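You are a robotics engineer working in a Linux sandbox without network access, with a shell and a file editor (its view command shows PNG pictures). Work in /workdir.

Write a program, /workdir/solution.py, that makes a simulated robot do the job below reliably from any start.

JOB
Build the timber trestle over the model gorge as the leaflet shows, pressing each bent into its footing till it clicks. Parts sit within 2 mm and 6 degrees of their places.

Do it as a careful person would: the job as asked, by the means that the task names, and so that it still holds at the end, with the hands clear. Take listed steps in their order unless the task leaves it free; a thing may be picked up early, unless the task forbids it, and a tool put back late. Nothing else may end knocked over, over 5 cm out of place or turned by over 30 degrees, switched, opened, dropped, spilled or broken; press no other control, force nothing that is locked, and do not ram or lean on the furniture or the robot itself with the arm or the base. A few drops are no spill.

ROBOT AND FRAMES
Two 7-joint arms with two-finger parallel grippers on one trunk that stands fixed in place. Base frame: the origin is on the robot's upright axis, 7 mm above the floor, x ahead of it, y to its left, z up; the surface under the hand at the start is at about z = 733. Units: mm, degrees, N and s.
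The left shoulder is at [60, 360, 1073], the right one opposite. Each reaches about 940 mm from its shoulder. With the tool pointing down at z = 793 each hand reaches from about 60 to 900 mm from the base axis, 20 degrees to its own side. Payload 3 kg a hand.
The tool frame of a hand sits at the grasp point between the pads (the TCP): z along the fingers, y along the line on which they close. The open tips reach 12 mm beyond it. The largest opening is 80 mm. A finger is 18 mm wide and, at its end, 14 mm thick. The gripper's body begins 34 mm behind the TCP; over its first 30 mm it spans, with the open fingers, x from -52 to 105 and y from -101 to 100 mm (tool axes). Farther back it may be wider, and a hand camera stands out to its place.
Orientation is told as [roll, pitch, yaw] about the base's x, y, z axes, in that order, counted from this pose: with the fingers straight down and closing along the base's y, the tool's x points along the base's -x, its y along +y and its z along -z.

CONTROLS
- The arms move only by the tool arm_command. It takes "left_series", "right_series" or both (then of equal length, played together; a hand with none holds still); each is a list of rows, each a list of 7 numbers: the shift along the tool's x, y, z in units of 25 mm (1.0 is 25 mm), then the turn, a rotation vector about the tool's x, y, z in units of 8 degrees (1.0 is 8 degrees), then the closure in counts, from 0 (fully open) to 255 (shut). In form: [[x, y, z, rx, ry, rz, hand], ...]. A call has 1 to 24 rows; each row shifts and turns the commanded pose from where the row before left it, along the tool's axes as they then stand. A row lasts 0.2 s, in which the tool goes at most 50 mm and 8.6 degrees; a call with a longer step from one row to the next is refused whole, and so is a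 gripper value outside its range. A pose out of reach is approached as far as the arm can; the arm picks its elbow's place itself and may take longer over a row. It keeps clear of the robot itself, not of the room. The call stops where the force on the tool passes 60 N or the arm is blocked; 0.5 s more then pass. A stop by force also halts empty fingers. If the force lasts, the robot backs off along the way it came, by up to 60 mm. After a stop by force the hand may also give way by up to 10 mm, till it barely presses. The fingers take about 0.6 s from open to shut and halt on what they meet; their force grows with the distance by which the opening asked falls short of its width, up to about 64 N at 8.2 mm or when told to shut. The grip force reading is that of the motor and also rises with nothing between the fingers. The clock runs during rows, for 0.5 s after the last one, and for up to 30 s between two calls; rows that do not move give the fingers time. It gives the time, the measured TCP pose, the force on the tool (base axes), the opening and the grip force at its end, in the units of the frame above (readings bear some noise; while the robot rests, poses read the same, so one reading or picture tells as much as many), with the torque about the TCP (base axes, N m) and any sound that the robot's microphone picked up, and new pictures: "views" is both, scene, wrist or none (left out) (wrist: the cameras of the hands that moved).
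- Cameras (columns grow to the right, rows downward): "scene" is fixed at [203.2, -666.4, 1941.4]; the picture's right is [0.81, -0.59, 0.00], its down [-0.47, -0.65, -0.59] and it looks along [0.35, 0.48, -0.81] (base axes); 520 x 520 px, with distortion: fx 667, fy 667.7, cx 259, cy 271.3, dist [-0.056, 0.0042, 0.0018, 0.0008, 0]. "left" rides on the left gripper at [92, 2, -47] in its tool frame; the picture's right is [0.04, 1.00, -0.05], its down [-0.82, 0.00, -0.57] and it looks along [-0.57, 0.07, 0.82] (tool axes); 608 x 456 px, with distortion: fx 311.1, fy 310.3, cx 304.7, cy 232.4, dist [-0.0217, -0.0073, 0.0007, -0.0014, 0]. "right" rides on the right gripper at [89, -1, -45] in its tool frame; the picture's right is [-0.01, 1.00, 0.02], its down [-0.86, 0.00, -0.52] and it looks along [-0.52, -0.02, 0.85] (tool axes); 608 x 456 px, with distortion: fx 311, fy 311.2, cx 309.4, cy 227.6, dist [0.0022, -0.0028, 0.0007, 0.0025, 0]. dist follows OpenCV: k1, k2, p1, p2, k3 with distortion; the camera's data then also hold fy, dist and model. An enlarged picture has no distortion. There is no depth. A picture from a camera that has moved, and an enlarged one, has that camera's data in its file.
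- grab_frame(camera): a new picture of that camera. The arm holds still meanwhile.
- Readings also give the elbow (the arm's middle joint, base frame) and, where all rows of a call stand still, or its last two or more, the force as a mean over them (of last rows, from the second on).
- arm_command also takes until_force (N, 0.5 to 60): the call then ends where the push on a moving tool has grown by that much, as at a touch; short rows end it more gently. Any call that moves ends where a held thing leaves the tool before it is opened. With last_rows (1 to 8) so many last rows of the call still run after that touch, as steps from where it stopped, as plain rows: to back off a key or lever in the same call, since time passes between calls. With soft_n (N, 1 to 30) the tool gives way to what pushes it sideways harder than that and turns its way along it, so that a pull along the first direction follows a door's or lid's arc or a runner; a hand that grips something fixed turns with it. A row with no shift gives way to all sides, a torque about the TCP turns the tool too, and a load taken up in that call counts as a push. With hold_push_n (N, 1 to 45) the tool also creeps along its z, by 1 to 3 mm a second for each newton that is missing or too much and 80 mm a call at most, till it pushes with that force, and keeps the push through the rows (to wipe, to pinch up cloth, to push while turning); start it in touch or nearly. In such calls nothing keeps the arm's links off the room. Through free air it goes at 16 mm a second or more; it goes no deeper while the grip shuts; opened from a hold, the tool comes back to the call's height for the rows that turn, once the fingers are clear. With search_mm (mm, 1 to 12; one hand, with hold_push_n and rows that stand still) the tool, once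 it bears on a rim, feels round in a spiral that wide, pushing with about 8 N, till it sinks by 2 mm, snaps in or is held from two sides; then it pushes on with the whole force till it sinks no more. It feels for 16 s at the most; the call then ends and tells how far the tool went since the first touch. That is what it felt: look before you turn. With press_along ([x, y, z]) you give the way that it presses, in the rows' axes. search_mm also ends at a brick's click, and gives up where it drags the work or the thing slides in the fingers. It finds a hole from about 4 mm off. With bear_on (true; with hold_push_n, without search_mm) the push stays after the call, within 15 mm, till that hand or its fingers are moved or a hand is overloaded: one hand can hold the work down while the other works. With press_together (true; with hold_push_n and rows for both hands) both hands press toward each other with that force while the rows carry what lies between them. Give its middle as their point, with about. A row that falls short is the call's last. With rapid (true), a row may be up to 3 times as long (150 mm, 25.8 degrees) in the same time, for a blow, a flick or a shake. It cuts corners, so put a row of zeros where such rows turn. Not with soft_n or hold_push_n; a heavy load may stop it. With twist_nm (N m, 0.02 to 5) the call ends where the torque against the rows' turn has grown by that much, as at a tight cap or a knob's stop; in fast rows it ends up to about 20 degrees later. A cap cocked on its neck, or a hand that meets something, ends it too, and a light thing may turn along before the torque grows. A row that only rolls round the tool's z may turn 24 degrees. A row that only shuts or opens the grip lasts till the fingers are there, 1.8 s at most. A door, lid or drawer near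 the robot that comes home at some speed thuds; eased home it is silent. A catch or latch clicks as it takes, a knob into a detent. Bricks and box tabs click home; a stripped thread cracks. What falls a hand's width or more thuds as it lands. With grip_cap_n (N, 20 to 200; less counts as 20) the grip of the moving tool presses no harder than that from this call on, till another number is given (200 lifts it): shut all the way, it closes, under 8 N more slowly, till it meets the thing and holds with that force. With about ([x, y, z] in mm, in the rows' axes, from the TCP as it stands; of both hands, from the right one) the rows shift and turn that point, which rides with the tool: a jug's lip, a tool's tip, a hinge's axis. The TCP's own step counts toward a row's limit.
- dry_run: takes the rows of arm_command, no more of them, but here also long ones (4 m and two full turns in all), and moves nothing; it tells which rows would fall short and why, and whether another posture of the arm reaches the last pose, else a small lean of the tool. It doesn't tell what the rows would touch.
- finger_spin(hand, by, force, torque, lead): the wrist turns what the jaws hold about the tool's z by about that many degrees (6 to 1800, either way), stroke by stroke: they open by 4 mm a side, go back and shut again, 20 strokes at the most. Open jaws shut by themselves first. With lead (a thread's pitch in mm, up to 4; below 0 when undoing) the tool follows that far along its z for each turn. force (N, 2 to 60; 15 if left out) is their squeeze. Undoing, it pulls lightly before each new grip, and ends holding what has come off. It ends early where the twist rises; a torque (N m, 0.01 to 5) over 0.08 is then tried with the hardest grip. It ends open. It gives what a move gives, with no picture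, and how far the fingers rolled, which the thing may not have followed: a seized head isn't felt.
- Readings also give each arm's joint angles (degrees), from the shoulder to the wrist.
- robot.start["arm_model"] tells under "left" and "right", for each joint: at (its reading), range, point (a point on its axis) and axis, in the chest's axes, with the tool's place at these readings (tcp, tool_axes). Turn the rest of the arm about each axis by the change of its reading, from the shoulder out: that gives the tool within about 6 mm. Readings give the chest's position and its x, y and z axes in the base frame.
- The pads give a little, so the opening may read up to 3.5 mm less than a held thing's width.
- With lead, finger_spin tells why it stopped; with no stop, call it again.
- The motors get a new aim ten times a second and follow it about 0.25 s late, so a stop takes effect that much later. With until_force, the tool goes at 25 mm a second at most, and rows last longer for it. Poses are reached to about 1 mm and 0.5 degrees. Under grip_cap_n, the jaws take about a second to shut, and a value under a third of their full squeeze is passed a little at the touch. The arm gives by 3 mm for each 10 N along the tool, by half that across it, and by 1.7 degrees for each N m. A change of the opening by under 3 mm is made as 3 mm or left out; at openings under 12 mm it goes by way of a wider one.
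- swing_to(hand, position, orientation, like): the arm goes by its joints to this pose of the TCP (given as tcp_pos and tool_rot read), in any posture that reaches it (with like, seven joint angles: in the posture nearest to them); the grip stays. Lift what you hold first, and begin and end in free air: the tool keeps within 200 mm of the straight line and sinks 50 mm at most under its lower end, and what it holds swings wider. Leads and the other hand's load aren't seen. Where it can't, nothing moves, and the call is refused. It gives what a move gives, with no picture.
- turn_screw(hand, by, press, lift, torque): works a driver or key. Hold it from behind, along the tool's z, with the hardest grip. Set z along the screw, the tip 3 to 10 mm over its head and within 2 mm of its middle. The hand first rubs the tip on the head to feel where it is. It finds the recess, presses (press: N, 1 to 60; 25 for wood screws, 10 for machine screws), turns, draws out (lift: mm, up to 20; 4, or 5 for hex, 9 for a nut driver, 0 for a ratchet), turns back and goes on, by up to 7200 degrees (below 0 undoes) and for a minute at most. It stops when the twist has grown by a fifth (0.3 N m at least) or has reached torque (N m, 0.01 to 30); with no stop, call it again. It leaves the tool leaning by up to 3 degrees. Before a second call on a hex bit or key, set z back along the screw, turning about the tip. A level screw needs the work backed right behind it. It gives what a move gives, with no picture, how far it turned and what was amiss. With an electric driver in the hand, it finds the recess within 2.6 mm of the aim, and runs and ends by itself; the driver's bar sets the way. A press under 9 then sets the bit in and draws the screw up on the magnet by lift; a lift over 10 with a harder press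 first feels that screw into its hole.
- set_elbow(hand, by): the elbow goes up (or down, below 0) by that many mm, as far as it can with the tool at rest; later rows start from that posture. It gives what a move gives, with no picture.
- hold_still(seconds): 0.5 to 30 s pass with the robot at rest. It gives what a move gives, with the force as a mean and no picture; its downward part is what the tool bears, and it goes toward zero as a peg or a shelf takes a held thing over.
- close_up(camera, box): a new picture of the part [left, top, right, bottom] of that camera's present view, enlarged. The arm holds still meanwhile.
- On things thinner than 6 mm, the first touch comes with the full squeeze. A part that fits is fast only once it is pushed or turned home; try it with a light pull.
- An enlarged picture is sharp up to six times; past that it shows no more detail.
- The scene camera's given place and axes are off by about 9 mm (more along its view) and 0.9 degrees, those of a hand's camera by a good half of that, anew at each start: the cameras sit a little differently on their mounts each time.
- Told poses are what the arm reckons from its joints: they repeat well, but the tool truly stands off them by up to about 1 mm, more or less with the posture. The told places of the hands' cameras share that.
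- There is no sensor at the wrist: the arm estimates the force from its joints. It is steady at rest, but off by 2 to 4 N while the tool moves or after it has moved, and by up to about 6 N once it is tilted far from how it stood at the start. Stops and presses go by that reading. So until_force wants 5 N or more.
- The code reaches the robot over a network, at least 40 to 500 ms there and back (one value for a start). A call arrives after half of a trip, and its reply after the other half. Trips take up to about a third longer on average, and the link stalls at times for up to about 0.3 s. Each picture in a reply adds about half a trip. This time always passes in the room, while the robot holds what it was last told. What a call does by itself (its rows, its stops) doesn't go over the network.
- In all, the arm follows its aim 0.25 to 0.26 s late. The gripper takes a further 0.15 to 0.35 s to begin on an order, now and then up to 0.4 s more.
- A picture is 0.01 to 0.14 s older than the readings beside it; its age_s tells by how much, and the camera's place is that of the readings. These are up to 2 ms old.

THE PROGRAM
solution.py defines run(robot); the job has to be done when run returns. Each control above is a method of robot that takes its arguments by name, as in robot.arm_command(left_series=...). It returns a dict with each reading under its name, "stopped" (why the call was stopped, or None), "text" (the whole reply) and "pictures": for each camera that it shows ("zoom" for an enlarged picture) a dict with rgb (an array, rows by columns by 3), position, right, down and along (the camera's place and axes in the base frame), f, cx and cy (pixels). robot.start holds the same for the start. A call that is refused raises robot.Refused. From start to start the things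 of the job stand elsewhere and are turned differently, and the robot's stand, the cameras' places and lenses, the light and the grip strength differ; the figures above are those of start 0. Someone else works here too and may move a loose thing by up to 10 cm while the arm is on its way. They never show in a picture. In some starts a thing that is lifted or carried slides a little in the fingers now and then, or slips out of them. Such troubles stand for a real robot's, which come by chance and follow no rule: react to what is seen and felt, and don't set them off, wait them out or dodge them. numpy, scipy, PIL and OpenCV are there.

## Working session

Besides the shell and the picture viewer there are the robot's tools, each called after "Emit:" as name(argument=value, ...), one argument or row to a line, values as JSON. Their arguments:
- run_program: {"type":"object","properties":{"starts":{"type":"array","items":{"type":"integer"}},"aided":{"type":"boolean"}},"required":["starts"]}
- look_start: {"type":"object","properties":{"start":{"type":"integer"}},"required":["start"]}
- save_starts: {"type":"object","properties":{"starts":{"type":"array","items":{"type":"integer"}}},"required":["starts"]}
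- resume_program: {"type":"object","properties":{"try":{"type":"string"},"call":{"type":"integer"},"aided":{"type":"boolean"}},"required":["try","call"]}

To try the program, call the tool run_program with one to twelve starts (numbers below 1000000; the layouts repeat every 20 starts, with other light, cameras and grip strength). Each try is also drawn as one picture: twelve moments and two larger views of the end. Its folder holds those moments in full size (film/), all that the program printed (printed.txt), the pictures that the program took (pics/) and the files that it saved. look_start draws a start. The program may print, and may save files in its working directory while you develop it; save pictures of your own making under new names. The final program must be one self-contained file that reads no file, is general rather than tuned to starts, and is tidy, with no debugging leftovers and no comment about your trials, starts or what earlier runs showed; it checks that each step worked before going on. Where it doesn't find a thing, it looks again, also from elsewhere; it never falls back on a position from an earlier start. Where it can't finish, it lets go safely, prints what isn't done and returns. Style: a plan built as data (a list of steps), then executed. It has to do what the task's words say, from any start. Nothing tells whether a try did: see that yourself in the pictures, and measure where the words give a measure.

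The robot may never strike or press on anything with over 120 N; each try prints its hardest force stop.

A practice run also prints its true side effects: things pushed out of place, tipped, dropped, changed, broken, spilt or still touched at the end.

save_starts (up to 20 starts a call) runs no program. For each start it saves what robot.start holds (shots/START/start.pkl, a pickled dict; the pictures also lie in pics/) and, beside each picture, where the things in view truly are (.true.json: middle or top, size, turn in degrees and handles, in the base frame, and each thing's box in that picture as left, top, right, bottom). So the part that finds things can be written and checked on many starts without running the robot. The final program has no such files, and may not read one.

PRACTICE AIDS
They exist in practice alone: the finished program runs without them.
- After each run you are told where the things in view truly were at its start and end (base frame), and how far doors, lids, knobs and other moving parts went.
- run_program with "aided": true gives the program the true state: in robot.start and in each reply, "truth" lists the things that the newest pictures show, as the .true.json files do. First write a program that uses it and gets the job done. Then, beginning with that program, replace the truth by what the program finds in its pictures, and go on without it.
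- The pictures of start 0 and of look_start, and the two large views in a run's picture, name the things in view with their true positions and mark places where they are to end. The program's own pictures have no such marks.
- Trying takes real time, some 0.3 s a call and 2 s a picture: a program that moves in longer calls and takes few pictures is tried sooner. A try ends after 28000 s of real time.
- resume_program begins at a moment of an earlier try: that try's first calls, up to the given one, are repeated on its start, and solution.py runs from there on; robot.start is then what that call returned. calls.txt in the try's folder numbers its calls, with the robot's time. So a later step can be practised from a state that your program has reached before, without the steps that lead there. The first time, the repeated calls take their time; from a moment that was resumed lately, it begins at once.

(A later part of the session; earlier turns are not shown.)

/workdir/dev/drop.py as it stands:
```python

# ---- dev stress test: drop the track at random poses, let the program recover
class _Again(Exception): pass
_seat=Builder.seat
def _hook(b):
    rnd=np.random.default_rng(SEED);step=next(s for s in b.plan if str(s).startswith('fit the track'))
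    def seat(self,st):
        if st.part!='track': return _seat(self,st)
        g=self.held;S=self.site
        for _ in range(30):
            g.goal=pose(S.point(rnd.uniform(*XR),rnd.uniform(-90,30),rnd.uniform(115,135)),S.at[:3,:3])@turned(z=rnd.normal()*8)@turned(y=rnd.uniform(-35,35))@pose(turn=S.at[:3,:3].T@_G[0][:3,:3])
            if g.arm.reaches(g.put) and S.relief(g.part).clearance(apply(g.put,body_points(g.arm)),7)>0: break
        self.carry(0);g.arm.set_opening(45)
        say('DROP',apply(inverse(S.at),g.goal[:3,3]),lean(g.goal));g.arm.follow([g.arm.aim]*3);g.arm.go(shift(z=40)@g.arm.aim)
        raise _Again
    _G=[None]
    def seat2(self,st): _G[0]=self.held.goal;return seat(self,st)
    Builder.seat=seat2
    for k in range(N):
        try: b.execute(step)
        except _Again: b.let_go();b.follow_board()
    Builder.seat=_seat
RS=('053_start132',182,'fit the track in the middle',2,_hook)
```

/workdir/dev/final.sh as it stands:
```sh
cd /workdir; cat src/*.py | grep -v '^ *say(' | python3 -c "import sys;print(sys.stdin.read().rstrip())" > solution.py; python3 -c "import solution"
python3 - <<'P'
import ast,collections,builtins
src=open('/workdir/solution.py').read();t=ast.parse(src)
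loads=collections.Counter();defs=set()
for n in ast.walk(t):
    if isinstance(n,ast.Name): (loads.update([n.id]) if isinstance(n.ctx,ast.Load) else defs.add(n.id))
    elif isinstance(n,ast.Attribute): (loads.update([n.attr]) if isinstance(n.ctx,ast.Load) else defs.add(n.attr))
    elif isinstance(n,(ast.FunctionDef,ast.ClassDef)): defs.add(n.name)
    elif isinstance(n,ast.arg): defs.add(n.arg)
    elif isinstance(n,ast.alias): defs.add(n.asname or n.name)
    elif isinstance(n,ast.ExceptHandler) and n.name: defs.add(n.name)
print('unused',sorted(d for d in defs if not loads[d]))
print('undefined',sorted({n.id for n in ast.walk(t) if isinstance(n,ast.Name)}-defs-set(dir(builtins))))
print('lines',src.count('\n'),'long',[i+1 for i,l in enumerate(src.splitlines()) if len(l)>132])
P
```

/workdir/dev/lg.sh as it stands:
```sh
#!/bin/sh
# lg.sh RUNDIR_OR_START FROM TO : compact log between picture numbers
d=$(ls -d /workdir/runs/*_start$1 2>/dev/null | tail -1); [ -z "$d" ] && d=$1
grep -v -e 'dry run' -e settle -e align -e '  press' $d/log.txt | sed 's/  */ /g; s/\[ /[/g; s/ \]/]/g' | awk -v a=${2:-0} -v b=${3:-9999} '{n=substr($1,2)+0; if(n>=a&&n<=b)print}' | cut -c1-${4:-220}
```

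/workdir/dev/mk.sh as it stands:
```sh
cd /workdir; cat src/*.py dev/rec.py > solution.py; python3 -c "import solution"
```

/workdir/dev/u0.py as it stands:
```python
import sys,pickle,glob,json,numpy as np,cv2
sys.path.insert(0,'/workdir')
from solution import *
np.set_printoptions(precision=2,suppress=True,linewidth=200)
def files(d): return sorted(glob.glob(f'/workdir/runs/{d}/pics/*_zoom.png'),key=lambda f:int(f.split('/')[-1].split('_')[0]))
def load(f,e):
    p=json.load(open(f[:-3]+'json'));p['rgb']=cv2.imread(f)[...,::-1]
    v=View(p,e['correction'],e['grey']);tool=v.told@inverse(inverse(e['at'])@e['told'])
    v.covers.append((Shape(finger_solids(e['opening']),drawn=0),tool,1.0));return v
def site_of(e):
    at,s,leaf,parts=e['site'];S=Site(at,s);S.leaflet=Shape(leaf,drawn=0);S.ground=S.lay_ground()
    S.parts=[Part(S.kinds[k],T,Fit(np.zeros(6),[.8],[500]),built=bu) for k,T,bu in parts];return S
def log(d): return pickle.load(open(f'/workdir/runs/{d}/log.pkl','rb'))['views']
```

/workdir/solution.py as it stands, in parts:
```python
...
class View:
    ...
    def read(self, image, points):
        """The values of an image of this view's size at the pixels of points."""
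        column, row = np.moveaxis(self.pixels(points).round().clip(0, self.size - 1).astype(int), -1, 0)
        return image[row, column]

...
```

```bash
cd /workdir/dev; (timeout 570 python3 u9.py 'bent|abut|string|track' 057_start14{0,3,4,7} > /tmp/a.txt & timeout 570 python3 u9.py 'bent|abut|string|track' 057_start14{8,1,6,9} > /tmp/b.txt; wait); cat /tmp/a.txt /tmp/b.txt; cd ..; for s in 145 146 148; do n=$(grep "slid too far" runs/057_start$s/log.txt | head -1 | sed 's/\[ *//; s/ .*//'); sh dev/lg.sh $s $((n-3)) $n 200; done
```

```text
[168 1897] found platf[590, 9, 756]L1:0.89
[168 1900] GRASP platform left 4 from [590. 9. 756.] 1 [-1. -0. 7.] [0. 0. -6.] 12 12 to [699. 75. 830.] 0
[169 1906] pregrasp 50 [0.43 0.15 0.78 0.36 0.43 -0.03] 0.91
[169 1917] closed [-0.09 -0.21 0.43] 11.2 12.2 [1.1 0.9 1.2]
[169 1925] watcher [61.06 -258.98 289.8] [31.23 13.16 82.71]
[171 1936] slid 1 0.66
[171 1936] slid 3 0.89
[171 1936] in hand [0.99 -2.22 -0.29] [-0.15 -1.48 -27.42] [0.94 0.87] [34, 62] off [-1.3 -0.7 13.66] [0.43 -1.6 27.2]
[171 1936] !! Setback (fit the platform on the left): it has slid too far in the fingers.
[171 1959] opened 12.5 12.2
[171 1960] opened 17.2 17.3
[177 1624] found platf[551, 127, 745]L0:0.93
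[177 1627] GRASP platform left 4 from [551. 127. 745.] 0 [-0. -0. 4.] [0. -0. 4.] 11 12 to [707. 59. 826.] 0
[178 1633] pregrasp 50 [0.03 0.22 0.13 0.22 -0. 0.04] 0.95
[178 1642] closed [0.72 -0.36 -0.04] 10.4 11.5 [-1.7 1.6 0.6]
[178 1649] watcher [-415.11 -102.47 340.05] [19.98 -26.03 6.17]
[180 1656] slid 4 0.84
[180 1656] in hand [-1.04 2.37 -0.04] [-0.62 0.32 31.4] [0.74 0.92] [50, 60] off [-0.52 0.33 12.78] [0.45 0.26 -31.48]
[180 1656] !! Setback (fit the platform on the left): it has slid too far in the fingers.
[180 1675] opened 11.7 11.5
[180 1676] opened 16.5 16.6
[205 2292] found platf[611, 226, 756]L0:0.93
[205 2295] GRASP platform left 4 from [611. 226. 756.] 0 [0. -0. -52.] [-0. 0. 0.] 11 12 to [708. 77. 825.] 0
[206 2300] pregrasp 50 [-0.62 -0.58 0.35 0. 0.23 -0.09] 0.92
[206 2311] closed [0.07 -0.02 -0.44] 10.5 11.5 [-0.3 -0.5 -0.5]
[206 2321] watcher [26.38 -269.13 284.86] [32.59 12.48 91.59]
[208 2332] slid 3 0.92
[208 2332] in hand [-0.04 -2.11 -0.57] [0.14 0.56 -30.56] [1. 0.89] [19, 63] off [-1.05 -0.17 13.56] [-0.2 0.88 30.53]
[208 2332] !! Setback (fit the platform on the left): it has slid too far in the fingers.
[208 2358] opened 11.8 11.6
[208 2359] opened 16.5 16.7
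```

```bash
cd /workdir && sh dev/mk.sh && cat dev/rs.py dev/drop.py >> solution.py && echo 'SEED,N,XR=2,6,(-95,-30)' >> solution.py && python3 -c "import ast;ast.parse(open('solution.py').read())"
```

```text
(no output)
```

Emit:
resume_program(
  try="052_start132",
  call=574,
)

```text
start 132: the program ran to its end; ended at 3558 s after 945 calls; force stops 0; side effects: none; picture: runs/061_start132/film.png
truly, at the start (base frame, mm): stone abutment middle [809.0, 71.0, 756.0], turned -105.0 degrees; fire barrel platform middle [687.0, 297.0, 756.0], turned -56.0 degrees; stone abutment middle [806.0, -124.0, 756.0], turned 73.0 degrees; fire barrel platform middle [566.0, -73.0, 743.0], turned -81.0 degrees; stringer span middle [636.0, -126.0, 753.0], turned -87.0 degrees; stringer span middle [690.0, -123.0, 753.0], turned -87.0 degrees; stringer span middle [743.0, -120.0, 753.0], turned -87.0 degrees; bridge track middle [649.0, 103.0, 759.0], turned -87.0 degrees; short trestle bent middle [616.0, 355.0, 766.0], turned 85.0 degrees; medium trestle bent middle [749.0, 345.0, 776.0], turned 87.0 degrees; tall trestle bent middle [640.0, 285.0, 782.0], turned 93.0 degrees; medium trestle bent middle [720.0, 387.0, 776.0], turned 112.0 degrees; short trestle bent middle [638.0, 327.0, 766.0], turned 93.0 degrees; model gorge middle [727.0, 108.0, 780.0], turned -87.0 degrees; instant glue bottle middle [734.0, 533.0, 793.0], turned 112.0 degrees; trestle board middle [706.0, 107.0, 745.0], turned -87.0 degrees
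truly, at the end (base frame, mm): stone abutment middle [720.0, 237.0, 817.0], turned 94.0 degrees; fire barrel platform middle [687.0, 297.0, 756.0], turned -56.0 degrees; stone abutment middle [734.0, -21.0, 817.0], turned 92.0 degrees; fire barrel platform middle [566.0, -73.0, 743.0], turned -81.0 degrees; stringer span middle [722.0, 201.0, 831.0], turned -87.0 degrees; stringer span middle [727.0, 108.0, 831.0], turned -87.0 degrees; stringer span middle [733.0, 15.0, 831.0], turned -87.0 degrees; bridge track middle [728.0, 108.0, 838.0], turned -87.0 degrees; short trestle bent middle [732.0, 15.0, 809.0], turned 93.0 degrees; medium trestle bent middle [730.0, 62.0, 800.0], turned 93.0 degrees; tall trestle bent middle [727.0, 108.0, 794.0], turned 93.0 degrees; medium trestle bent middle [724.0, 155.0, 800.0], turned 93.0 degrees; short trestle bent middle [722.0, 201.0, 809.0], turned 93.0 degrees
Setback (fit the track in the middle): stopped in row 7 (left hand): the held thing left the tool; the commanded pose is now the measured one.
Setback (fit the track in the middle): stopped in row 5 (left hand): the held thing left the tool; the commanded pose is now the measured one.
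Setback (fit the track in the middle): stopped in row 8 (left hand): the held thing left the tool; the commanded pose is now the measured one.
Setback (fit the track in the middle): it is no longer where it was.
Setback (fit the track in the middle): no hand could take it as it lay.
done
```

```bash
cd /workdir; grep -e DROP -e Setback -e DRAG -e HANDOVER -e GRASP -e 'found track' runs/061_start132/log.txt | sed 's/  */ /g; s/platf.*//' | cut -c1-130 | awk '!(/found/ && p==$4$5$6){print} {p=$4$5$6}' | tail -60
```

```text
[ 3 1114] found track[500, -10, 737]L0:0.75 
[ 3 1121] GRASP track left 15 from [500. -10. 737.] 0 [ 0. -0. -87.] [ 0. 0. -87.] 31 12 to [726. 107. 833.] 0
[ 4 1138] !! Setback (fit the track in the middle): stopped in row 7 (left hand): the held thing left the tool; the commanded pose
[ 9 1166] found track[471, -8, 737]L180:0.99 
[ 12 1186] found track[471, -9, 737]L180:0.98 
[ 18 1233] GRASP track left 65 from [471. -9. 737.] 180 [ 40. 3. -85.] [-50. 0. -90.] 31 12 to [490. 0. 954.] 90
[ 19 1276] HANDOVER [490.4 8. 968.7] [-49.9 0.25 -90.04] [ 1.3 2.2 -0.7] [ 491.2 -9.4 1037.4] [49.9 -0.19 89.28] [-1.3 -0.9 2. ] 2
[ 22 1329] found track[488, 2, 737]L0:0.77 
[ 22 1336] GRASP track left 15 from [488. 2. 737.] 0 [ 0. -0. -88.] [ -0. -0. -87.] 31 12 to [726. 107. 833.] 0
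[ 23 1352] !! Setback (fit the track in the middle): stopped in row 5 (left hand): the held thing left the tool; the commanded pos
[ 28 1379] found track[483, 1, 738]L0:0.84 
[ 37 1441] GRASP track left 8 from [483. 1. 738.] 0 [ 0. -0. -89.] [ -0. -0. -87.] 31 12 to [726. 107. 833.] 0
[ 38 1459] !! Setback (fit the track in the middle): stopped in row 8 (left hand): the held thing left the tool; the commanded pos
[ 43 1487] found track[487, 2, 738]L0:0.85 
[ 46 1508] found track[487, 1, 738]L0:0.88 
[ 52 1564] GRASP track left 8 from [487. 1. 738.] 0 [ -0. 0. -88.] [ -0. -0. -87.] 31 12 to [726. 107. 833.] 0
[ 53 1591] DROP [-50.06 24.26 119.62] 21.892320119593144
[ 58 1660] found track[646, 123, 758]L169:0.96 
[ 70 1789] found track[647, 123, 757]L169:0.93 
[ 70 1797] GRASP track left 137 from [647. 123. 757.] 169 [-43. -15. 95.] [-46. 0. -90.] 31 3 to [490. 0. 954.] 90
[ 71 1864] HANDOVER [ 489.9 8.3 1077.2] [-45.9 -0.18 -89.58] [ 0.7 3.1 -0.4] [489. -9.1 971.4] [50.1 0.26 90.3 ] [1.8 1.2 2. ] 30.
[ 74 1932] found track[490, 0, 737]L0:0.76 
[ 74 1942] GRASP track left 15 from [490. -0. 737.] 0 [ 0. -0. -86.] [ -0. -0. -87.] 31 12 to [727. 108. 833.] 0
[ 75 1968] DROP [-67.42 -26.66 123.49] 12.729737956923797
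[ 80 2007] found track[661, 78, 758]L0:0.72 
[ 89 2092] GRASP track right 67 from [661. 78. 758.] 0 [ 30. 3. -84.] [ 30. 2. -87.] 31 12 to [727. 108. 833.] 0
[ 90 2127] DROP [-76.12 15. 119.56] 10.11053884438622
[ 95 2165] found track[651, 119, 758]L0:0.81 
[ 98 2188] found track[652, 119, 759]L0:0.74
[104 2248] GRASP track left 66 from [652. 119. 759.] 0 [-20. -3. -80.] [-20. -1. -87.] 31 12 to [727. 108. 833.] 0
[105 2252] !! Setback (fit the track in the middle): it is no longer where it was.
[110 2307] found track[650, 118, 758]L0:0.70 
[113 2331] found track[650, 118, 758]L0:0.86
[113 2335] GRASP track left 67 from [650. 118. 758.] 0 [-20. -3. 100.] [-20. -1. 93.] 31 12 to [727. 108. 833.] 0
[114 2372] DROP [-63.75 -26.04 117.95] 4.326968368861284
[119 2425] found track[664, 71, 770]L9:0.71 
[122 2476] found track[664, 71, 770]L8:0.80 
[128 2544] GRASP track left 62 from [664. 71. 770.] 8 [ -0. -1. -96.] [ -8. -1. -86.] 31 12 to [727. 108. 833.] 0
[129 2575] DROP [-34.4 -15.2 122.34] 13.476269260998832
[134 2626] found track[619, 97, 755]L12:0.80 
[137 2658] found track[618, 98, 749]L0:0.75 
[143 2712] !! Setback (fit the track in the middle): no hand could take it as it lay.
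[151 2778] found track[620, 96, 751]L0:0.89 
[154 2814] found track[619, 97, 755]L17:0.73 
[154 2842] GRASP track right 163 rough from [619. 97. 755.] 17 [ 45. 3. -84.] [-45. -3. 93.] 31 12 to [499. -10. 738.] 15
[158 2933] found track[498, -9, 737]L0:0.75 
[158 2941] GRASP track left 15 from [498. -9. 737.] 0 [ 0. -0. -87.] [ -0. -0. -87.] 31 12 to [726. 108. 833.] 0
[159 2966] DROP [-67.83 -25.34 110.94] 32.297710826824115
[164 3009] found track[634, 89, 757]L180:0.77 
[167 3035] found track[634, 87, 756]L179:0.77 
[173 3095] GRASP track right 107 from [634. 87. 756.] 179 [ 40. -4. -96.] [51. 0. 90.] 31 12 to [500. 0. 954.] 90
[174 3158] HANDOVER [ 499.4 -5.8 1098.5] [50.8 -0. 90. ] [-0.8 1.1 1. ] [499.6 8.4 970.5] [-50.2 -0.4 -89.71] [-1.7 4.3 -0.6] 30.0
[177 3228] found track[500, -20, 738]L0:0.82 
[177 3230] GRASP track left 8 from [500. -20. 738.] 0 [ 0. -0. -87.] [ -0. -0. -87.] 31 12 to [726. 108. 833.] 0
```

```bash
cd /workdir && sh dev/final.sh && cp solution.py dev/solution_062.py && rm -rf dev/src_062 && cp -r src dev/src_062; grep -n -i -E "say\(|print\(|open\(|pickle|debug|todo|trial|start [0-9]|truth|import " solution.py; sed -n 1,22p solution.py; grep -c "" solution.py
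```

```text
unused ['_', '__str__', 'run']
undefined []
lines 2253 long []
1:import itertools
2:from contextlib import suppress
3:from dataclasses import dataclass, replace
4:from functools import lru_cache
6:import cv2
7:import numpy as np
8:from scipy.optimize import least_squares
9:from scipy.spatial.transform import Rotation
565:        def lines(trial):
566:            return np.concatenate([(f[0].flat(apply(T, f[1])) * f[2]).sum(1) for f, T in zip(found, poses_of(trial))])
755:            trials = np.repeat(poses @ pose(self.shape.middle), brood, 0)
756:            trials[:, :3, 3] += steps[:, :3]
757:            trials[:, :3, :3] = Rotation.from_rotvec(steps[:, 3:], degrees=True).as_matrix() @ trials[:, :3, :3]
758:            trials = trials @ pose(-self.shape.middle)
759:            scores = self.rate(trials, slack * (1 if share > 0.7 else 0.45))
761:            poses, scores = trials[pick], scores[pick]
2223:                print(f"Setback ({step}): {setback}.")
2249:        print("The trestle is built.")
2251:        print(f"Stopped: {failure}. Not done: {'; '.join(map(str, builder.plan)) or 'the whole trestle'}.")
import itertools
from contextlib import suppress
from dataclasses import dataclass, replace
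from functools import lru_cache

import cv2
import numpy as np
from scipy.optimize import least_squares
from scipy.spatial.transform import Rotation


# ---------------------------------------------------------------- poses (4 x 4, mm and degrees)

def pose(at=(0, 0, 0), turn=None):
    T = np.eye(4)
    T[:3, 3] = at
    if turn is not None:
        T[:3, :3] = turn
    return T


def spin(vector):
2253
```

Emit:
run_program(
  starts=[150,151,152,153,154,155,156,157,158,159],
)

```text
start 150: the program ran to its end; ended at 1635 s after 799 calls; force stops 0; side effects: none; picture: runs/062_start150/film.png
truly, at the start (base frame, mm): stone abutment middle [867.0, -448.0, 745.0], turned -61.0 degrees; fire barrel platform middle [552.0, -285.0, 745.0], turned -160.0 degrees; stone abutment middle [808.0, -292.0, 758.0], turned 74.0 degrees; fire barrel platform middle [581.0, -225.0, 745.0], turned -37.0 degrees; stringer span middle [634.0, -344.0, 755.0], turned -92.0 degrees; stringer span middle [691.0, -346.0, 755.0], turned -92.0 degrees; stringer span middle [748.0, -348.0, 755.0], turned -92.0 degrees; bridge track middle [668.0, -103.0, 762.0], turned -92.0 degrees; short trestle bent middle [670.0, 198.0, 770.0], turned 86.0 degrees; medium trestle bent middle [790.0, 108.0, 780.0], turned 91.0 degrees; tall trestle bent middle [676.0, 89.0, 787.0], turned 88.0 degrees; medium trestle bent middle [792.0, 174.0, 780.0], turned 88.0 degrees; short trestle bent middle [673.0, 120.0, 770.0], turned 87.0 degrees; model gorge middle [751.0, -106.0, 784.0], turned -92.0 degrees; trestle board middle [729.0, -105.0, 747.0], turned -92.0 degrees
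truly, at the end (base frame, mm): stone abutment middle [755.0, 31.0, 824.0], turned -92.0 degrees; fire barrel platform middle [724.0, -56.0, 842.0], turned 179.0 degrees; stone abutment middle [748.0, -243.0, 824.0], turned 88.0 degrees; fire barrel platform middle [779.0, -156.0, 842.0], turned 179.0 degrees; stringer span middle [751.0, -106.0, 838.0], turned -92.0 degrees; stringer span middle [748.0, -205.0, 838.0], turned -92.0 degrees; stringer span middle [754.0, -7.0, 838.0], turned -91.0 degrees; bridge track middle [751.0, -106.0, 846.0], turned -92.0 degrees; short trestle bent middle [754.0, -7.0, 815.0], turned 89.0 degrees; medium trestle bent middle [753.0, -57.0, 805.0], turned 89.0 degrees; tall trestle bent middle [751.0, -106.0, 799.0], turned 88.0 degrees; medium trestle bent middle [750.0, -155.0, 805.0], turned 88.0 degrees; short trestle bent middle [748.0, -205.0, 815.0], turned 89.0 degrees
Setback (clear the track in the middle): it did not come up with the fingers.
The trestle is built.

start 151: the program ran to its end; ended at 1376 s after 769 calls; force stops 0; side effects: none; picture: runs/062_start151/film.png
truly, at the start (base frame, mm): stone abutment middle [797.0, -279.0, 766.0], turned -103.0 degrees; fire barrel platform middle [566.0, 73.0, 767.0], turned 115.0 degrees; stone abutment middle [828.0, -140.0, 766.0], turned 16.0 degrees; fire barrel platform middle [545.0, -213.0, 753.0], turned -127.0 degrees; stringer span middle [633.0, -235.0, 763.0], turned -84.0 degrees; stringer span middle [689.0, -229.0, 763.0], turned -84.0 degrees; stringer span middle [746.0, -222.0, 763.0], turned -84.0 degrees; bridge track middle [633.0, 7.0, 769.0], turned -84.0 degrees; short trestle bent middle [596.0, 266.0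, 777.0], turned 105.0 degrees; medium trestle bent middle [713.0, 267.0, 787.0], turned 110.0 degrees; tall trestle bent middle [604.0, 178.0, 794.0], turned 87.0 degrees; medium trestle bent middle [703.0, 311.0, 787.0], turned 111.0 degrees; short trestle bent middle [596.0, 220.0, 777.0], turned 93.0 degrees; model gorge middle [715.0, 16.0, 792.0], turned -84.0 degrees; trestle board middle [694.0, 13.0, 754.0], turned -84.0 degrees
truly, at the end (base frame, mm): stone abutment middle [730.0, -120.0, 831.0], turned -84.0 degrees; fire barrel platform middle [749.0, -30.0, 849.0], turned 96.0 degrees; stone abutment middle [700.0, 151.0, 831.0], turned 96.0 degrees; fire barrel platform middle [682.0, 61.0, 849.0], turned -85.0 degrees; stringer span middle [715.0, 15.0, 845.0], turned -84.0 degrees; stringer span middle [704.0, 113.0, 845.0], turned -84.0 degrees; stringer span middle [726.0, -82.0, 845.0], turned -84.0 degrees; bridge track middle [715.0, 16.0, 852.0], turned -84.0 degrees; short trestle bent middle [705.0, 113.0, 822.0], turned 96.0 degrees; medium trestle bent middle [710.0, 64.0, 813.0], turned 96.0 degrees; tall trestle bent middle [715.0, 16.0, 806.0], turned 96.0 degrees; medium trestle bent middle [721.0, -33.0, 813.0], turned 96.0 degrees; short trestle bent middle [726.0, -82.0, 822.0], turned 96.0 degrees
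The trestle is built.

start 152: the program ran to its end; ended at 1350 s after 780 calls; force stops 0; side effects: none; picture: runs/062_start152/film.png
truly, at the start (base frame, mm): stone abutment middle [809.0, 71.0, 756.0], turned -105.0 degrees; fire barrel platform middle [687.0, 297.0, 756.0], turned -56.0 degrees; stone abutment middle [806.0, -123.0, 756.0], turned 73.0 degrees; fire barrel platform middle [566.0, -72.0, 743.0], turned -81.0 degrees; stringer span middle [636.0, -126.0, 753.0], turned -87.0 degrees; stringer span middle [690.0, -122.0, 753.0], turned -87.0 degrees; stringer span middle [743.0, -119.0, 753.0], turned -87.0 degrees; bridge track middle [649.0, 104.0, 759.0], turned -87.0 degrees; short trestle bent middle [616.0, 356.0, 766.0], turned 85.0 degrees; medium trestle bent middle [749.0, 345.0, 776.0], turned 87.0 degrees; tall trestle bent middle [640.0, 285.0, 782.0], turned 93.0 degrees; medium trestle bent middle [720.0, 387.0, 776.0], turned 112.0 degrees; short trestle bent middle [638.0, 327.0, 766.0], turned 93.0 degrees; model gorge middle [727.0, 108.0, 780.0], turned -87.0 degrees; instant glue bottle middle [734.0, 533.0, 793.0], turned 112.0 degrees; trestle board middle [706.0, 107.0, 745.0], turned -87.0 degrees
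truly, at the end (base frame, mm): stone abutment middle [734.0, -21.0, 817.0], turned -86.0 degrees; fire barrel platform middle [756.0, 64.0, 834.0], turned 5.0 degrees; stone abutment middle [719.0, 238.0, 817.0], turned 93.0 degrees; fire barrel platform middle [697.0, 153.0, 834.0], turned -87.0 degrees; stringer span middle [721.0, 201.0, 831.0], turned -87.0 degrees; stringer span middle [727.0, 108.0, 831.0], turned -87.0 degrees; bridge track middle [726.0, 108.0, 838.0], turned -86.0 degrees; short trestle bent middle [732.0, 16.0, 809.0], turned 93.0 degrees; medium trestle bent middle [729.0, 62.0, 800.0], turned 94.0 degrees; tall trestle bent middle [726.0, 109.0, 794.0], turned 93.0 degrees; medium trestle bent middle [724.0, 155.0, 800.0], turned 93.0 degrees; short trestle bent middle [721.0, 201.0, 809.0], turned 94.0 degrees
The trestle is built.

start 153: the program ran to its end; ended at 1469 s after 841 calls; force stops 0; side effects: none; picture: runs/062_start153/film.png
truly, at the start (base frame, mm): stone abutment middle [817.0, -231.0, 764.0], turned 122.0 degrees; fire barrel platform middle [671.0, 214.0, 765.0], turned -176.0 degrees; stone abutment middle [767.0, -426.0, 751.0], turned -107.0 degrees; fire barrel platform middle [535.0, 179.0, 751.0], turned -68.0 degrees; stringer span middle [614.0, -323.0, 761.0], turned -88.0 degrees; stringer span middle [670.0, -321.0, 761.0], turned -88.0 degrees; stringer span middle [725.0, -318.0, 761.0], turned -88.0 degrees; bridge track middle [632.0, -86.0, 767.0], turned -88.0 degrees; short trestle bent middle [598.0, 199.0, 775.0], turned 106.0 degrees; medium trestle bent middle [735.0, 144.0, 785.0], turned 92.0 degrees; tall trestle bent middle [626.0, 101.0, 792.0],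 turned 92.0 degrees; medium trestle bent middle [740.0, 214.0, 785.0], turned 92.0 degrees; short trestle bent middle [615.0, 128.0, 775.0], turned 104.0 degrees; model gorge middle [712.0, -83.0, 789.0], turned -88.0 degrees; trestle board middle [691.0, -84.0, 753.0], turned -88.0 degrees
truly, at the end (base frame, mm): stone abutment middle [717.0, -217.0, 828.0], turned 92.0 degrees; fire barrel platform middle [742.0, -131.0, 845.0], turned -177.0 degrees; fire barrel platform middle [682.0, -37.0, 845.0], turned -87.0 degrees; stringer span middle [715.0, -180.0, 842.0], turned -88.0 degrees; stringer span middle [708.0, 13.0, 842.0], turned -88.0 degrees; stringer span middle [712.0, -83.0, 842.0], turned -88.0 degrees; bridge track middle [711.0, -83.0, 849.0], turned -88.0 degrees; short trestle bent middle [708.0, 12.0, 820.0], turned 93.0 degrees; medium trestle bent middle [710.0, -36.0, 810.0], turned 92.0 degrees; tall trestle bent middle [712.0, -84.0, 803.0], turned 93.0 degrees; medium trestle bent middle [714.0, -132.0, 810.0], turned 92.0 degrees; short trestle bent middle [716.0, -180.0, 820.0], turned 92.0 degrees
Setback (fit the track in the middle): stopped in row 7 (right hand): the held thing left the tool; the commanded pose is now the measured one.
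The trestle is built.

start 154: the program ran to its end; ended at 1746 s after 947 calls; force stops 0; side effects: none; picture: runs/062_start154/film.png
truly, at the start (base frame, mm): stone abutment middle [773.0, -322.0, 747.0], turned 85.0 degrees; fire barrel platform middle [537.0, -203.0, 748.0], turned -17.0 degrees; stone abutment middle [853.0, -75.0, 755.0], turned 73.0 degrees; fire barrel platform middle [579.0, 25.0, 746.0], turned -85.0 degrees; stringer span middle [638.0, -224.0, 758.0], turned -89.0 degrees; stringer span middle [692.0, -223.0, 758.0], turned -89.0 degrees; stringer span middle [746.0, -222.0, 758.0], turned -89.0 degrees; bridge track middle [660.0, 5.0, 764.0], turned -89.0 degrees; short trestle bent middle [651.0, 284.0, 771.0], turned 97.0 degrees; medium trestle bent middle [770.0, 239.0, 781.0], turned 96.0 degrees; tall trestle bent middle [645.0, 201.0, 787.0], turned 94.0 degrees; medium trestle bent middle [764.0, 273.0, 781.0], turned 91.0 degrees; short trestle bent middle [657.0, 229.0, 771.0], turned 91.0 degrees; model gorge middle [738.0, 7.0, 785.0], turned -89.0 degrees; trestle board middle [717.0, 6.0, 749.0], turned -89.0 degrees
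truly, at the end (base frame, mm): stone abutment middle [735.0, 136.0, 822.0], turned 91.0 degrees; fire barrel platform middle [710.0, 52.0, 839.0], turned 1.0 degrees; stone abutment middle [741.0, -123.0, 822.0], turned 90.0 degrees; fire barrel platform middle [766.0, -39.0, 839.0], turned 91.0 degrees; stringer span middle [736.0, 100.0, 836.0], turned -89.0 degrees; stringer span middle [738.0, 6.0, 836.0], turned -89.0 degrees; stringer span middle [740.0, -87.0, 836.0], turned -89.0 degrees; bridge track middle [738.0, 6.0, 843.0], turned 91.0 degrees; short trestle bent middle [736.0, 100.0, 814.0], turned 91.0 degrees; medium trestle bent middle [737.0, 53.0, 805.0], turned 91.0 degrees; tall trestle bent middle [738.0, 6.0, 798.0], turned 91.0 degrees; medium trestle bent middle [739.0, -40.0, 805.0], turned 91.0 degrees; short trestle bent middle [740.0, -87.0, 814.0], turned 91.0 degrees
Setback (clear the track in the middle): stopped in row 8 (left hand): the held thing left the tool; the commanded pose is now the measured one.
The trestle is built.

start 155: the program ran to its end; ended at 1424 s after 753 calls; force stops 0; side effects: none; picture: runs/062_start155/film.png
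truly, at the start (base frame, mm): stone abutment middle [868.0, -329.0, 747.0], turned 133.0 degrees; fire barrel platform middle [553.0, 237.0, 747.0], turned 0.0 degrees; stone abutment middle [821.0, -385.0, 760.0], turned -133.0 degrees; fire barrel platform middle [530.0, 19.0, 747.0], turned 140.0 degrees; stringer span middle [611.0, -337.0, 757.0], turned -88.0 degrees; stringer span middle [667.0, -335.0, 757.0], turned -88.0 degrees; stringer span middle [723.0, -333.0, 757.0], turned -88.0 degrees; bridge track middle [629.0, -99.0, 763.0], turned -88.0 degrees; short trestle bent middle [628.0, 199.0, 771.0], turned 84.0 degrees; medium trestle bent middle [735.0, 148.0, 781.0], turned 85.0 degrees; tall trestle bent middle [624.0, 90.0, 788.0], turned 92.0 degrees; medium trestle bent middle [732.0, 181.0, 781.0], turned 93.0 degrees; short trestle bent middle [623.0, 133.0, 771.0], turned 92.0 degrees; model gorge middle [711.0, -96.0, 785.0], turned -88.0 degrees; trestle board middle [689.0, -97.0, 749.0], turned -88.0 degrees
truly, at the end (base frame, mm): stone abutment middle [715.0, -230.0, 824.0], turned 92.0 degrees; fire barrel platform middle [740.0, -143.0, 842.0], turned -88.0 degrees; stone abutment middle [706.0, 39.0, 824.0], turned -88.0 degrees; fire barrel platform middle [681.0, -48.0, 842.0], turned -178.0 degrees; stringer span middle [710.0, -96.0, 838.0], turned -88.0 degrees; stringer span middle [707.0, 1.0, 838.0], turned -88.0 degrees; stringer span middle [714.0, -193.0, 838.0], turned -88.0 degrees; bridge track middle [710.0, -96.0, 845.0], turned -88.0 degrees; short trestle bent middle [707.0, 1.0, 816.0], turned 92.0 degrees; medium trestle bent middle [712.0, -144.0, 806.0], turned 92.0 degrees; tall trestle bent middle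 [710.0, -96.0, 799.0], turned 92.0 degrees; medium trestle bent middle [709.0, -47.0, 806.0], turned 92.0 degrees; short trestle bent middle [714.0, -192.0, 816.0], turned 92.0 degrees
The trestle is built.

start 156: the program ran to its end; ended at 1671 s after 863 calls; force stops 0; side effects: none; picture: runs/062_start156/film.png
truly, at the start (base frame, mm): stone abutment middle [845.0, -53.0, 767.0], turned 28.0 degrees; fire barrel platform middle [560.0, -223.0, 754.0], turned -127.0 degrees; stone abutment middle [877.0, -423.0, 753.0], turned 174.0 degrees; fire barrel platform middle [524.0, -258.0, 754.0], turned -81.0 degrees; stringer span middle [617.0, -362.0, 764.0], turned -95.0 degrees; stringer span middle [674.0, -367.0, 764.0], turned -95.0 degrees; stringer span middle [731.0, -371.0, 764.0], turned -95.0 degrees; bridge track middle [665.0, -122.0, 771.0], turned -95.0 degrees; short trestle bent middle [695.0, 147.0, 779.0], turned 87.0 degrees; medium trestle bent middle [801.0, 83.0, 789.0], turned 85.0 degrees; tall trestle bent middle [690.0, 85.0, 796.0], turned 86.0 degrees; medium trestle bent middle [794.0, 130.0, 789.0], turned 86.0 degrees; short trestle bent middle [687.0, 115.0, 779.0], turned 85.0 degrees; rail cleaner bottle middle [481.0, -553.0, 820.0], turned -88.0 degrees; model gorge middle [748.0, -129.0, 793.0], turned -95.0 degrees; trestle board middle [726.0, -127.0, 755.0], turned -95.0 degrees
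truly, at the end (base frame, mm): stone abutment middle [737.0, -266.0, 833.0], turned 84.0 degrees; fire barrel platform middle [772.0, -180.0, 851.0], turned -95.0 degrees; stone abutment middle [759.0, 9.0, 833.0], turned -95.0 degrees; fire barrel platform middle [723.0, -77.0, 851.0], turned -95.0 degrees; stringer span middle [756.0, -30.0, 848.0], turned -95.0 degrees; stringer span middle [748.0, -129.0, 848.0], turned -95.0 degrees; stringer span middle [740.0, -228.0, 848.0], turned -95.0 degrees; bridge track middle [748.0, -129.0, 855.0], turned -95.0 degrees; short trestle bent middle [756.0, -30.0, 824.0], turned 85.0 degrees; medium trestle bent middle [752.0, -79.0, 815.0], turned 85.0 degrees; tall trestle bent middle [748.0, -129.0, 808.0], turned 85.0 degrees; medium trestle bent middle [744.0, -178.0, 815.0], turned -95.0 degrees; short trestle bent middle [740.0, -228.0, 824.0], turned 85.0 degrees; rail cleaner bottle middle [481.0, -553.0, 820.0], turned -88.0 degrees
Setback (fit the medium bent on the right): it cannot be made out in the fingers.
Setback (fit the abutment on the right): it is no longer where it was.
The trestle is built.

start 157: the program ran to its end; ended at 1242 s after 752 calls; force stops 0; side effects: none; picture: runs/062_start157/film.png
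truly, at the start (base frame, mm): stone abutment middle [792.0, -287.0, 755.0], turned -9.0 degrees; fire barrel platform middle [541.0, 278.0, 755.0], turned 165.0 degrees; stone abutment middle [785.0, -413.0, 755.0], turned 93.0 degrees; fire barrel platform middle [465.0, -257.0, 755.0], turned 115.0 degrees; stringer span middle [564.0, -295.0, 765.0], turned -92.0 degrees; stringer span middle [620.0, -297.0, 765.0], turned -92.0 degrees; stringer span middle [676.0, -299.0, 765.0], turned -92.0 degrees; bridge track middle [601.0, -59.0, 771.0], turned -92.0 degrees; short trestle bent middle [612.0, 235.0, 779.0], turned 90.0 degrees; medium trestle bent middle [725.0, 179.0, 789.0], turned 88.0 degrees; tall trestle bent middle [626.0, 106.0, 796.0], turned 84.0 degrees; medium trestle bent middle [710.0, 236.0, 789.0], turned 81.0 degrees; short trestle bent middle [605.0, 190.0, 779.0], turned 84.0 degrees; rail cleaner bottle middle [540.0, -490.0, 822.0], turned -117.0 degrees; model gorge middle [682.0, -63.0, 793.0], turned -92.0 degrees; trestle board middle [661.0, -62.0, 757.0], turned -92.0 degrees
truly, at the end (base frame, mm): stone abutment middle [687.0, 72.0, 832.0], turned 87.0 degrees; fire barrel platform middle [708.0, -112.0, 850.0], turned 87.0 degrees; stone abutment middle [676.0, -197.0, 832.0], turned 87.0 degrees; fire barrel platform middle [656.0, -13.0, 850.0], turned 177.0 degrees; stringer span middle [682.0, -62.0, 846.0], turned -92.0 degrees; stringer span middle [686.0, 34.0, 846.0], turned -92.0 degrees; stringer span middle [678.0, -159.0, 846.0], turned -92.0 degrees; bridge track middle [682.0, -63.0, 853.0], turned -92.0 degrees; short trestle bent middle [686.0, 34.0, 824.0], turned 88.0 degrees; medium trestle bent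 middle [684.0, -14.0, 814.0], turned 87.0 degrees; tall trestle bent middle [682.0, -62.0, 807.0], turned 88.0 degrees; medium trestle bent middle [680.0, -111.0, 814.0], turned 87.0 degrees; short trestle bent middle [677.0, -159.0, 824.0], turned 88.0 degrees; rail cleaner bottle middle [540.0, -490.0, 822.0], turned -117.0 degrees
The trestle is built.

start 158: the program ran to its end; ended at 1346 s after 779 calls; force stops 0; side effects: none; picture: runs/062_start158/film.png
truly, at the start (base frame, mm): stone abutment middle [815.0, -334.0, 756.0], turned -35.0 degrees; fire barrel platform middle [608.0, 284.0, 744.0], turned 94.0 degrees; stone abutment middle [908.0, -326.0, 743.0], turned 152.0 degrees; fire barrel platform middle [505.0, -24.0, 744.0], turned 11.0 degrees; stringer span middle [643.0, -307.0, 753.0], turned -88.0 degrees; stringer span middle [697.0, -305.0, 753.0], turned -88.0 degrees; stringer span middle [750.0, -303.0, 753.0], turned -88.0 degrees; bridge track middle [661.0, -79.0, 759.0], turned -88.0 degrees; short trestle bent middle [629.0, 199.0, 767.0], turned 96.0 degrees; medium trestle bent middle [761.0, 142.0, 776.0], turned 92.0 degrees; tall trestle bent middle [657.0, 116.0, 782.0], turned 97.0 degrees; medium trestle bent middle [772.0, 172.0, 776.0], turned 78.0 degrees; short trestle bent middle [647.0, 165.0, 767.0], turned 109.0 degrees
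truly, at the end (base frame, mm): stone abutment middle [744.0, -205.0, 817.0], turned -89.0 degrees; fire barrel platform middle [711.0, -31.0, 834.0], turned 92.0 degrees; stone abutment middle [734.0, 52.0, 817.0], turned -88.0 degrees; fire barrel platform middle [768.0, -121.0, 834.0], turned 2.0 degrees; stringer span middle [736.0, 17.0, 831.0], turned -88.0 degrees; stringer span middle [740.0, -76.0, 831.0], turned -88.0 degrees; bridge track middle [739.0, -75.0, 838.0], turned -88.0 degrees; short trestle bent middle [736.0, 16.0, 809.0], turned 92.0 degrees; medium trestle bent middle [741.0, -122.0, 800.0], turned 92.0 degrees; tall trestle bent middle [739.0, -76.0, 794.0], turned 92.0 degrees; medium trestle bent middle [738.0, -30.0, 800.0], turned 92.0 degrees; short trestle bent middle [743.0, -169.0, 809.0], turned 92.0 degrees
Setback (fit the platform on the right): it is no longer where it was.
The trestle is built.

start 159: the program ran to its end; ended at 1278 s after 762 calls; force stops 0; side effects: none; picture: runs/062_start159/film.png
truly, at the start (base frame, mm): stone abutment middle [701.0, -364.0, 747.0], turned 152.0 degrees; fire barrel platform middle [504.0, 65.0, 748.0], turned -145.0 degrees; stone abutment middle [807.0, -267.0, 747.0], turned -138.0 degrees; fire barrel platform middle [474.0, -81.0, 748.0], turned 22.0 degrees; stringer span middle [575.0, -245.0, 757.0], turned -92.0 degrees; stringer span middle [629.0, -246.0, 757.0], turned -92.0 degrees; stringer span middle [683.0, -248.0, 757.0], turned -92.0 degrees; bridge track middle [608.0, -18.0, 763.0], turned -92.0 degrees; short trestle bent middle [625.0, 263.0, 771.0], turned 84.0 degrees; medium trestle bent middle [714.0, 219.0, 780.0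], turned 86.0 degrees; tall trestle bent middle [596.0, 148.0, 787.0], turned 82.0 degrees; medium trestle bent middle [719.0, 264.0, 780.0], turned 101.0 degrees; short trestle bent middle [603.0, 225.0, 771.0], turned 91.0 degrees; model gorge middle [686.0, -20.0, 784.0], turned -92.0 degrees; trestle board middle [666.0, -19.0, 749.0], turned -92.0 degrees; rail cleaner bottle middle [661.0, 430.0, 814.0], turned -155.0 degrees
truly, at the end (base frame, mm): stone abutment middle [690.0, 109.0, 821.0], turned 88.0 degrees; fire barrel platform middle [712.0, -68.0, 839.0], turned 177.0 degrees; stone abutment middle [683.0, -150.0, 821.0], turned -91.0 degrees; fire barrel platform middle [660.0, 27.0, 839.0], turned -2.0 degrees; stringer span middle [689.0, 73.0, 835.0], turned -92.0 degrees; stringer span middle [686.0, -20.0, 835.0], turned -91.0 degrees; stringer span middle [683.0, -113.0, 835.0], turned -91.0 degrees; bridge track middle [686.0, -19.0, 842.0], turned -92.0 degrees; short trestle bent middle [689.0, 73.0, 814.0], turned 88.0 degrees; medium trestle bent middle [685.0, -67.0, 804.0], turned 88.0 degrees; tall trestle bent middle [686.0, -20.0, 798.0], turned 89.0 degrees; medium trestle bent middle [687.0, 26.0, 804.0], turned 88.0 degrees; short trestle bent middle [684.0, -113.0, 814.0], turned 88.0 degrees; rail cleaner bottle middle [661.0, 430.0, 814.0], turned -155.0 degrees
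Setback (fit the platform on the right): it is no longer where it was.
The trestle is built.
```

```bash
cd /workdir; cmp solution.py dev/solution_062.py && python3 - <<'E'
import cv2,glob,numpy as np
rows=[]
for s in (152,153,158):
    fs=sorted(glob.glob(f'/workdir/runs/062_start{s}/pics/*_zoom.png'),key=lambda f:int(f.split('/')[-1].split('_')[0]))
    rows.append(np.hstack([cv2.putText(cv2.resize(cv2.imread(f),(500,375),interpolation=cv2.INTER_AREA),f'{s} '+f.split('/')[-1],(4,16),0,.55,(0,255,255),1) for f in fs[-5:-2]]))
cv2.imwrite('/tmp/m.png',np.vstack(rows))
E
```

```text
(no output)
```

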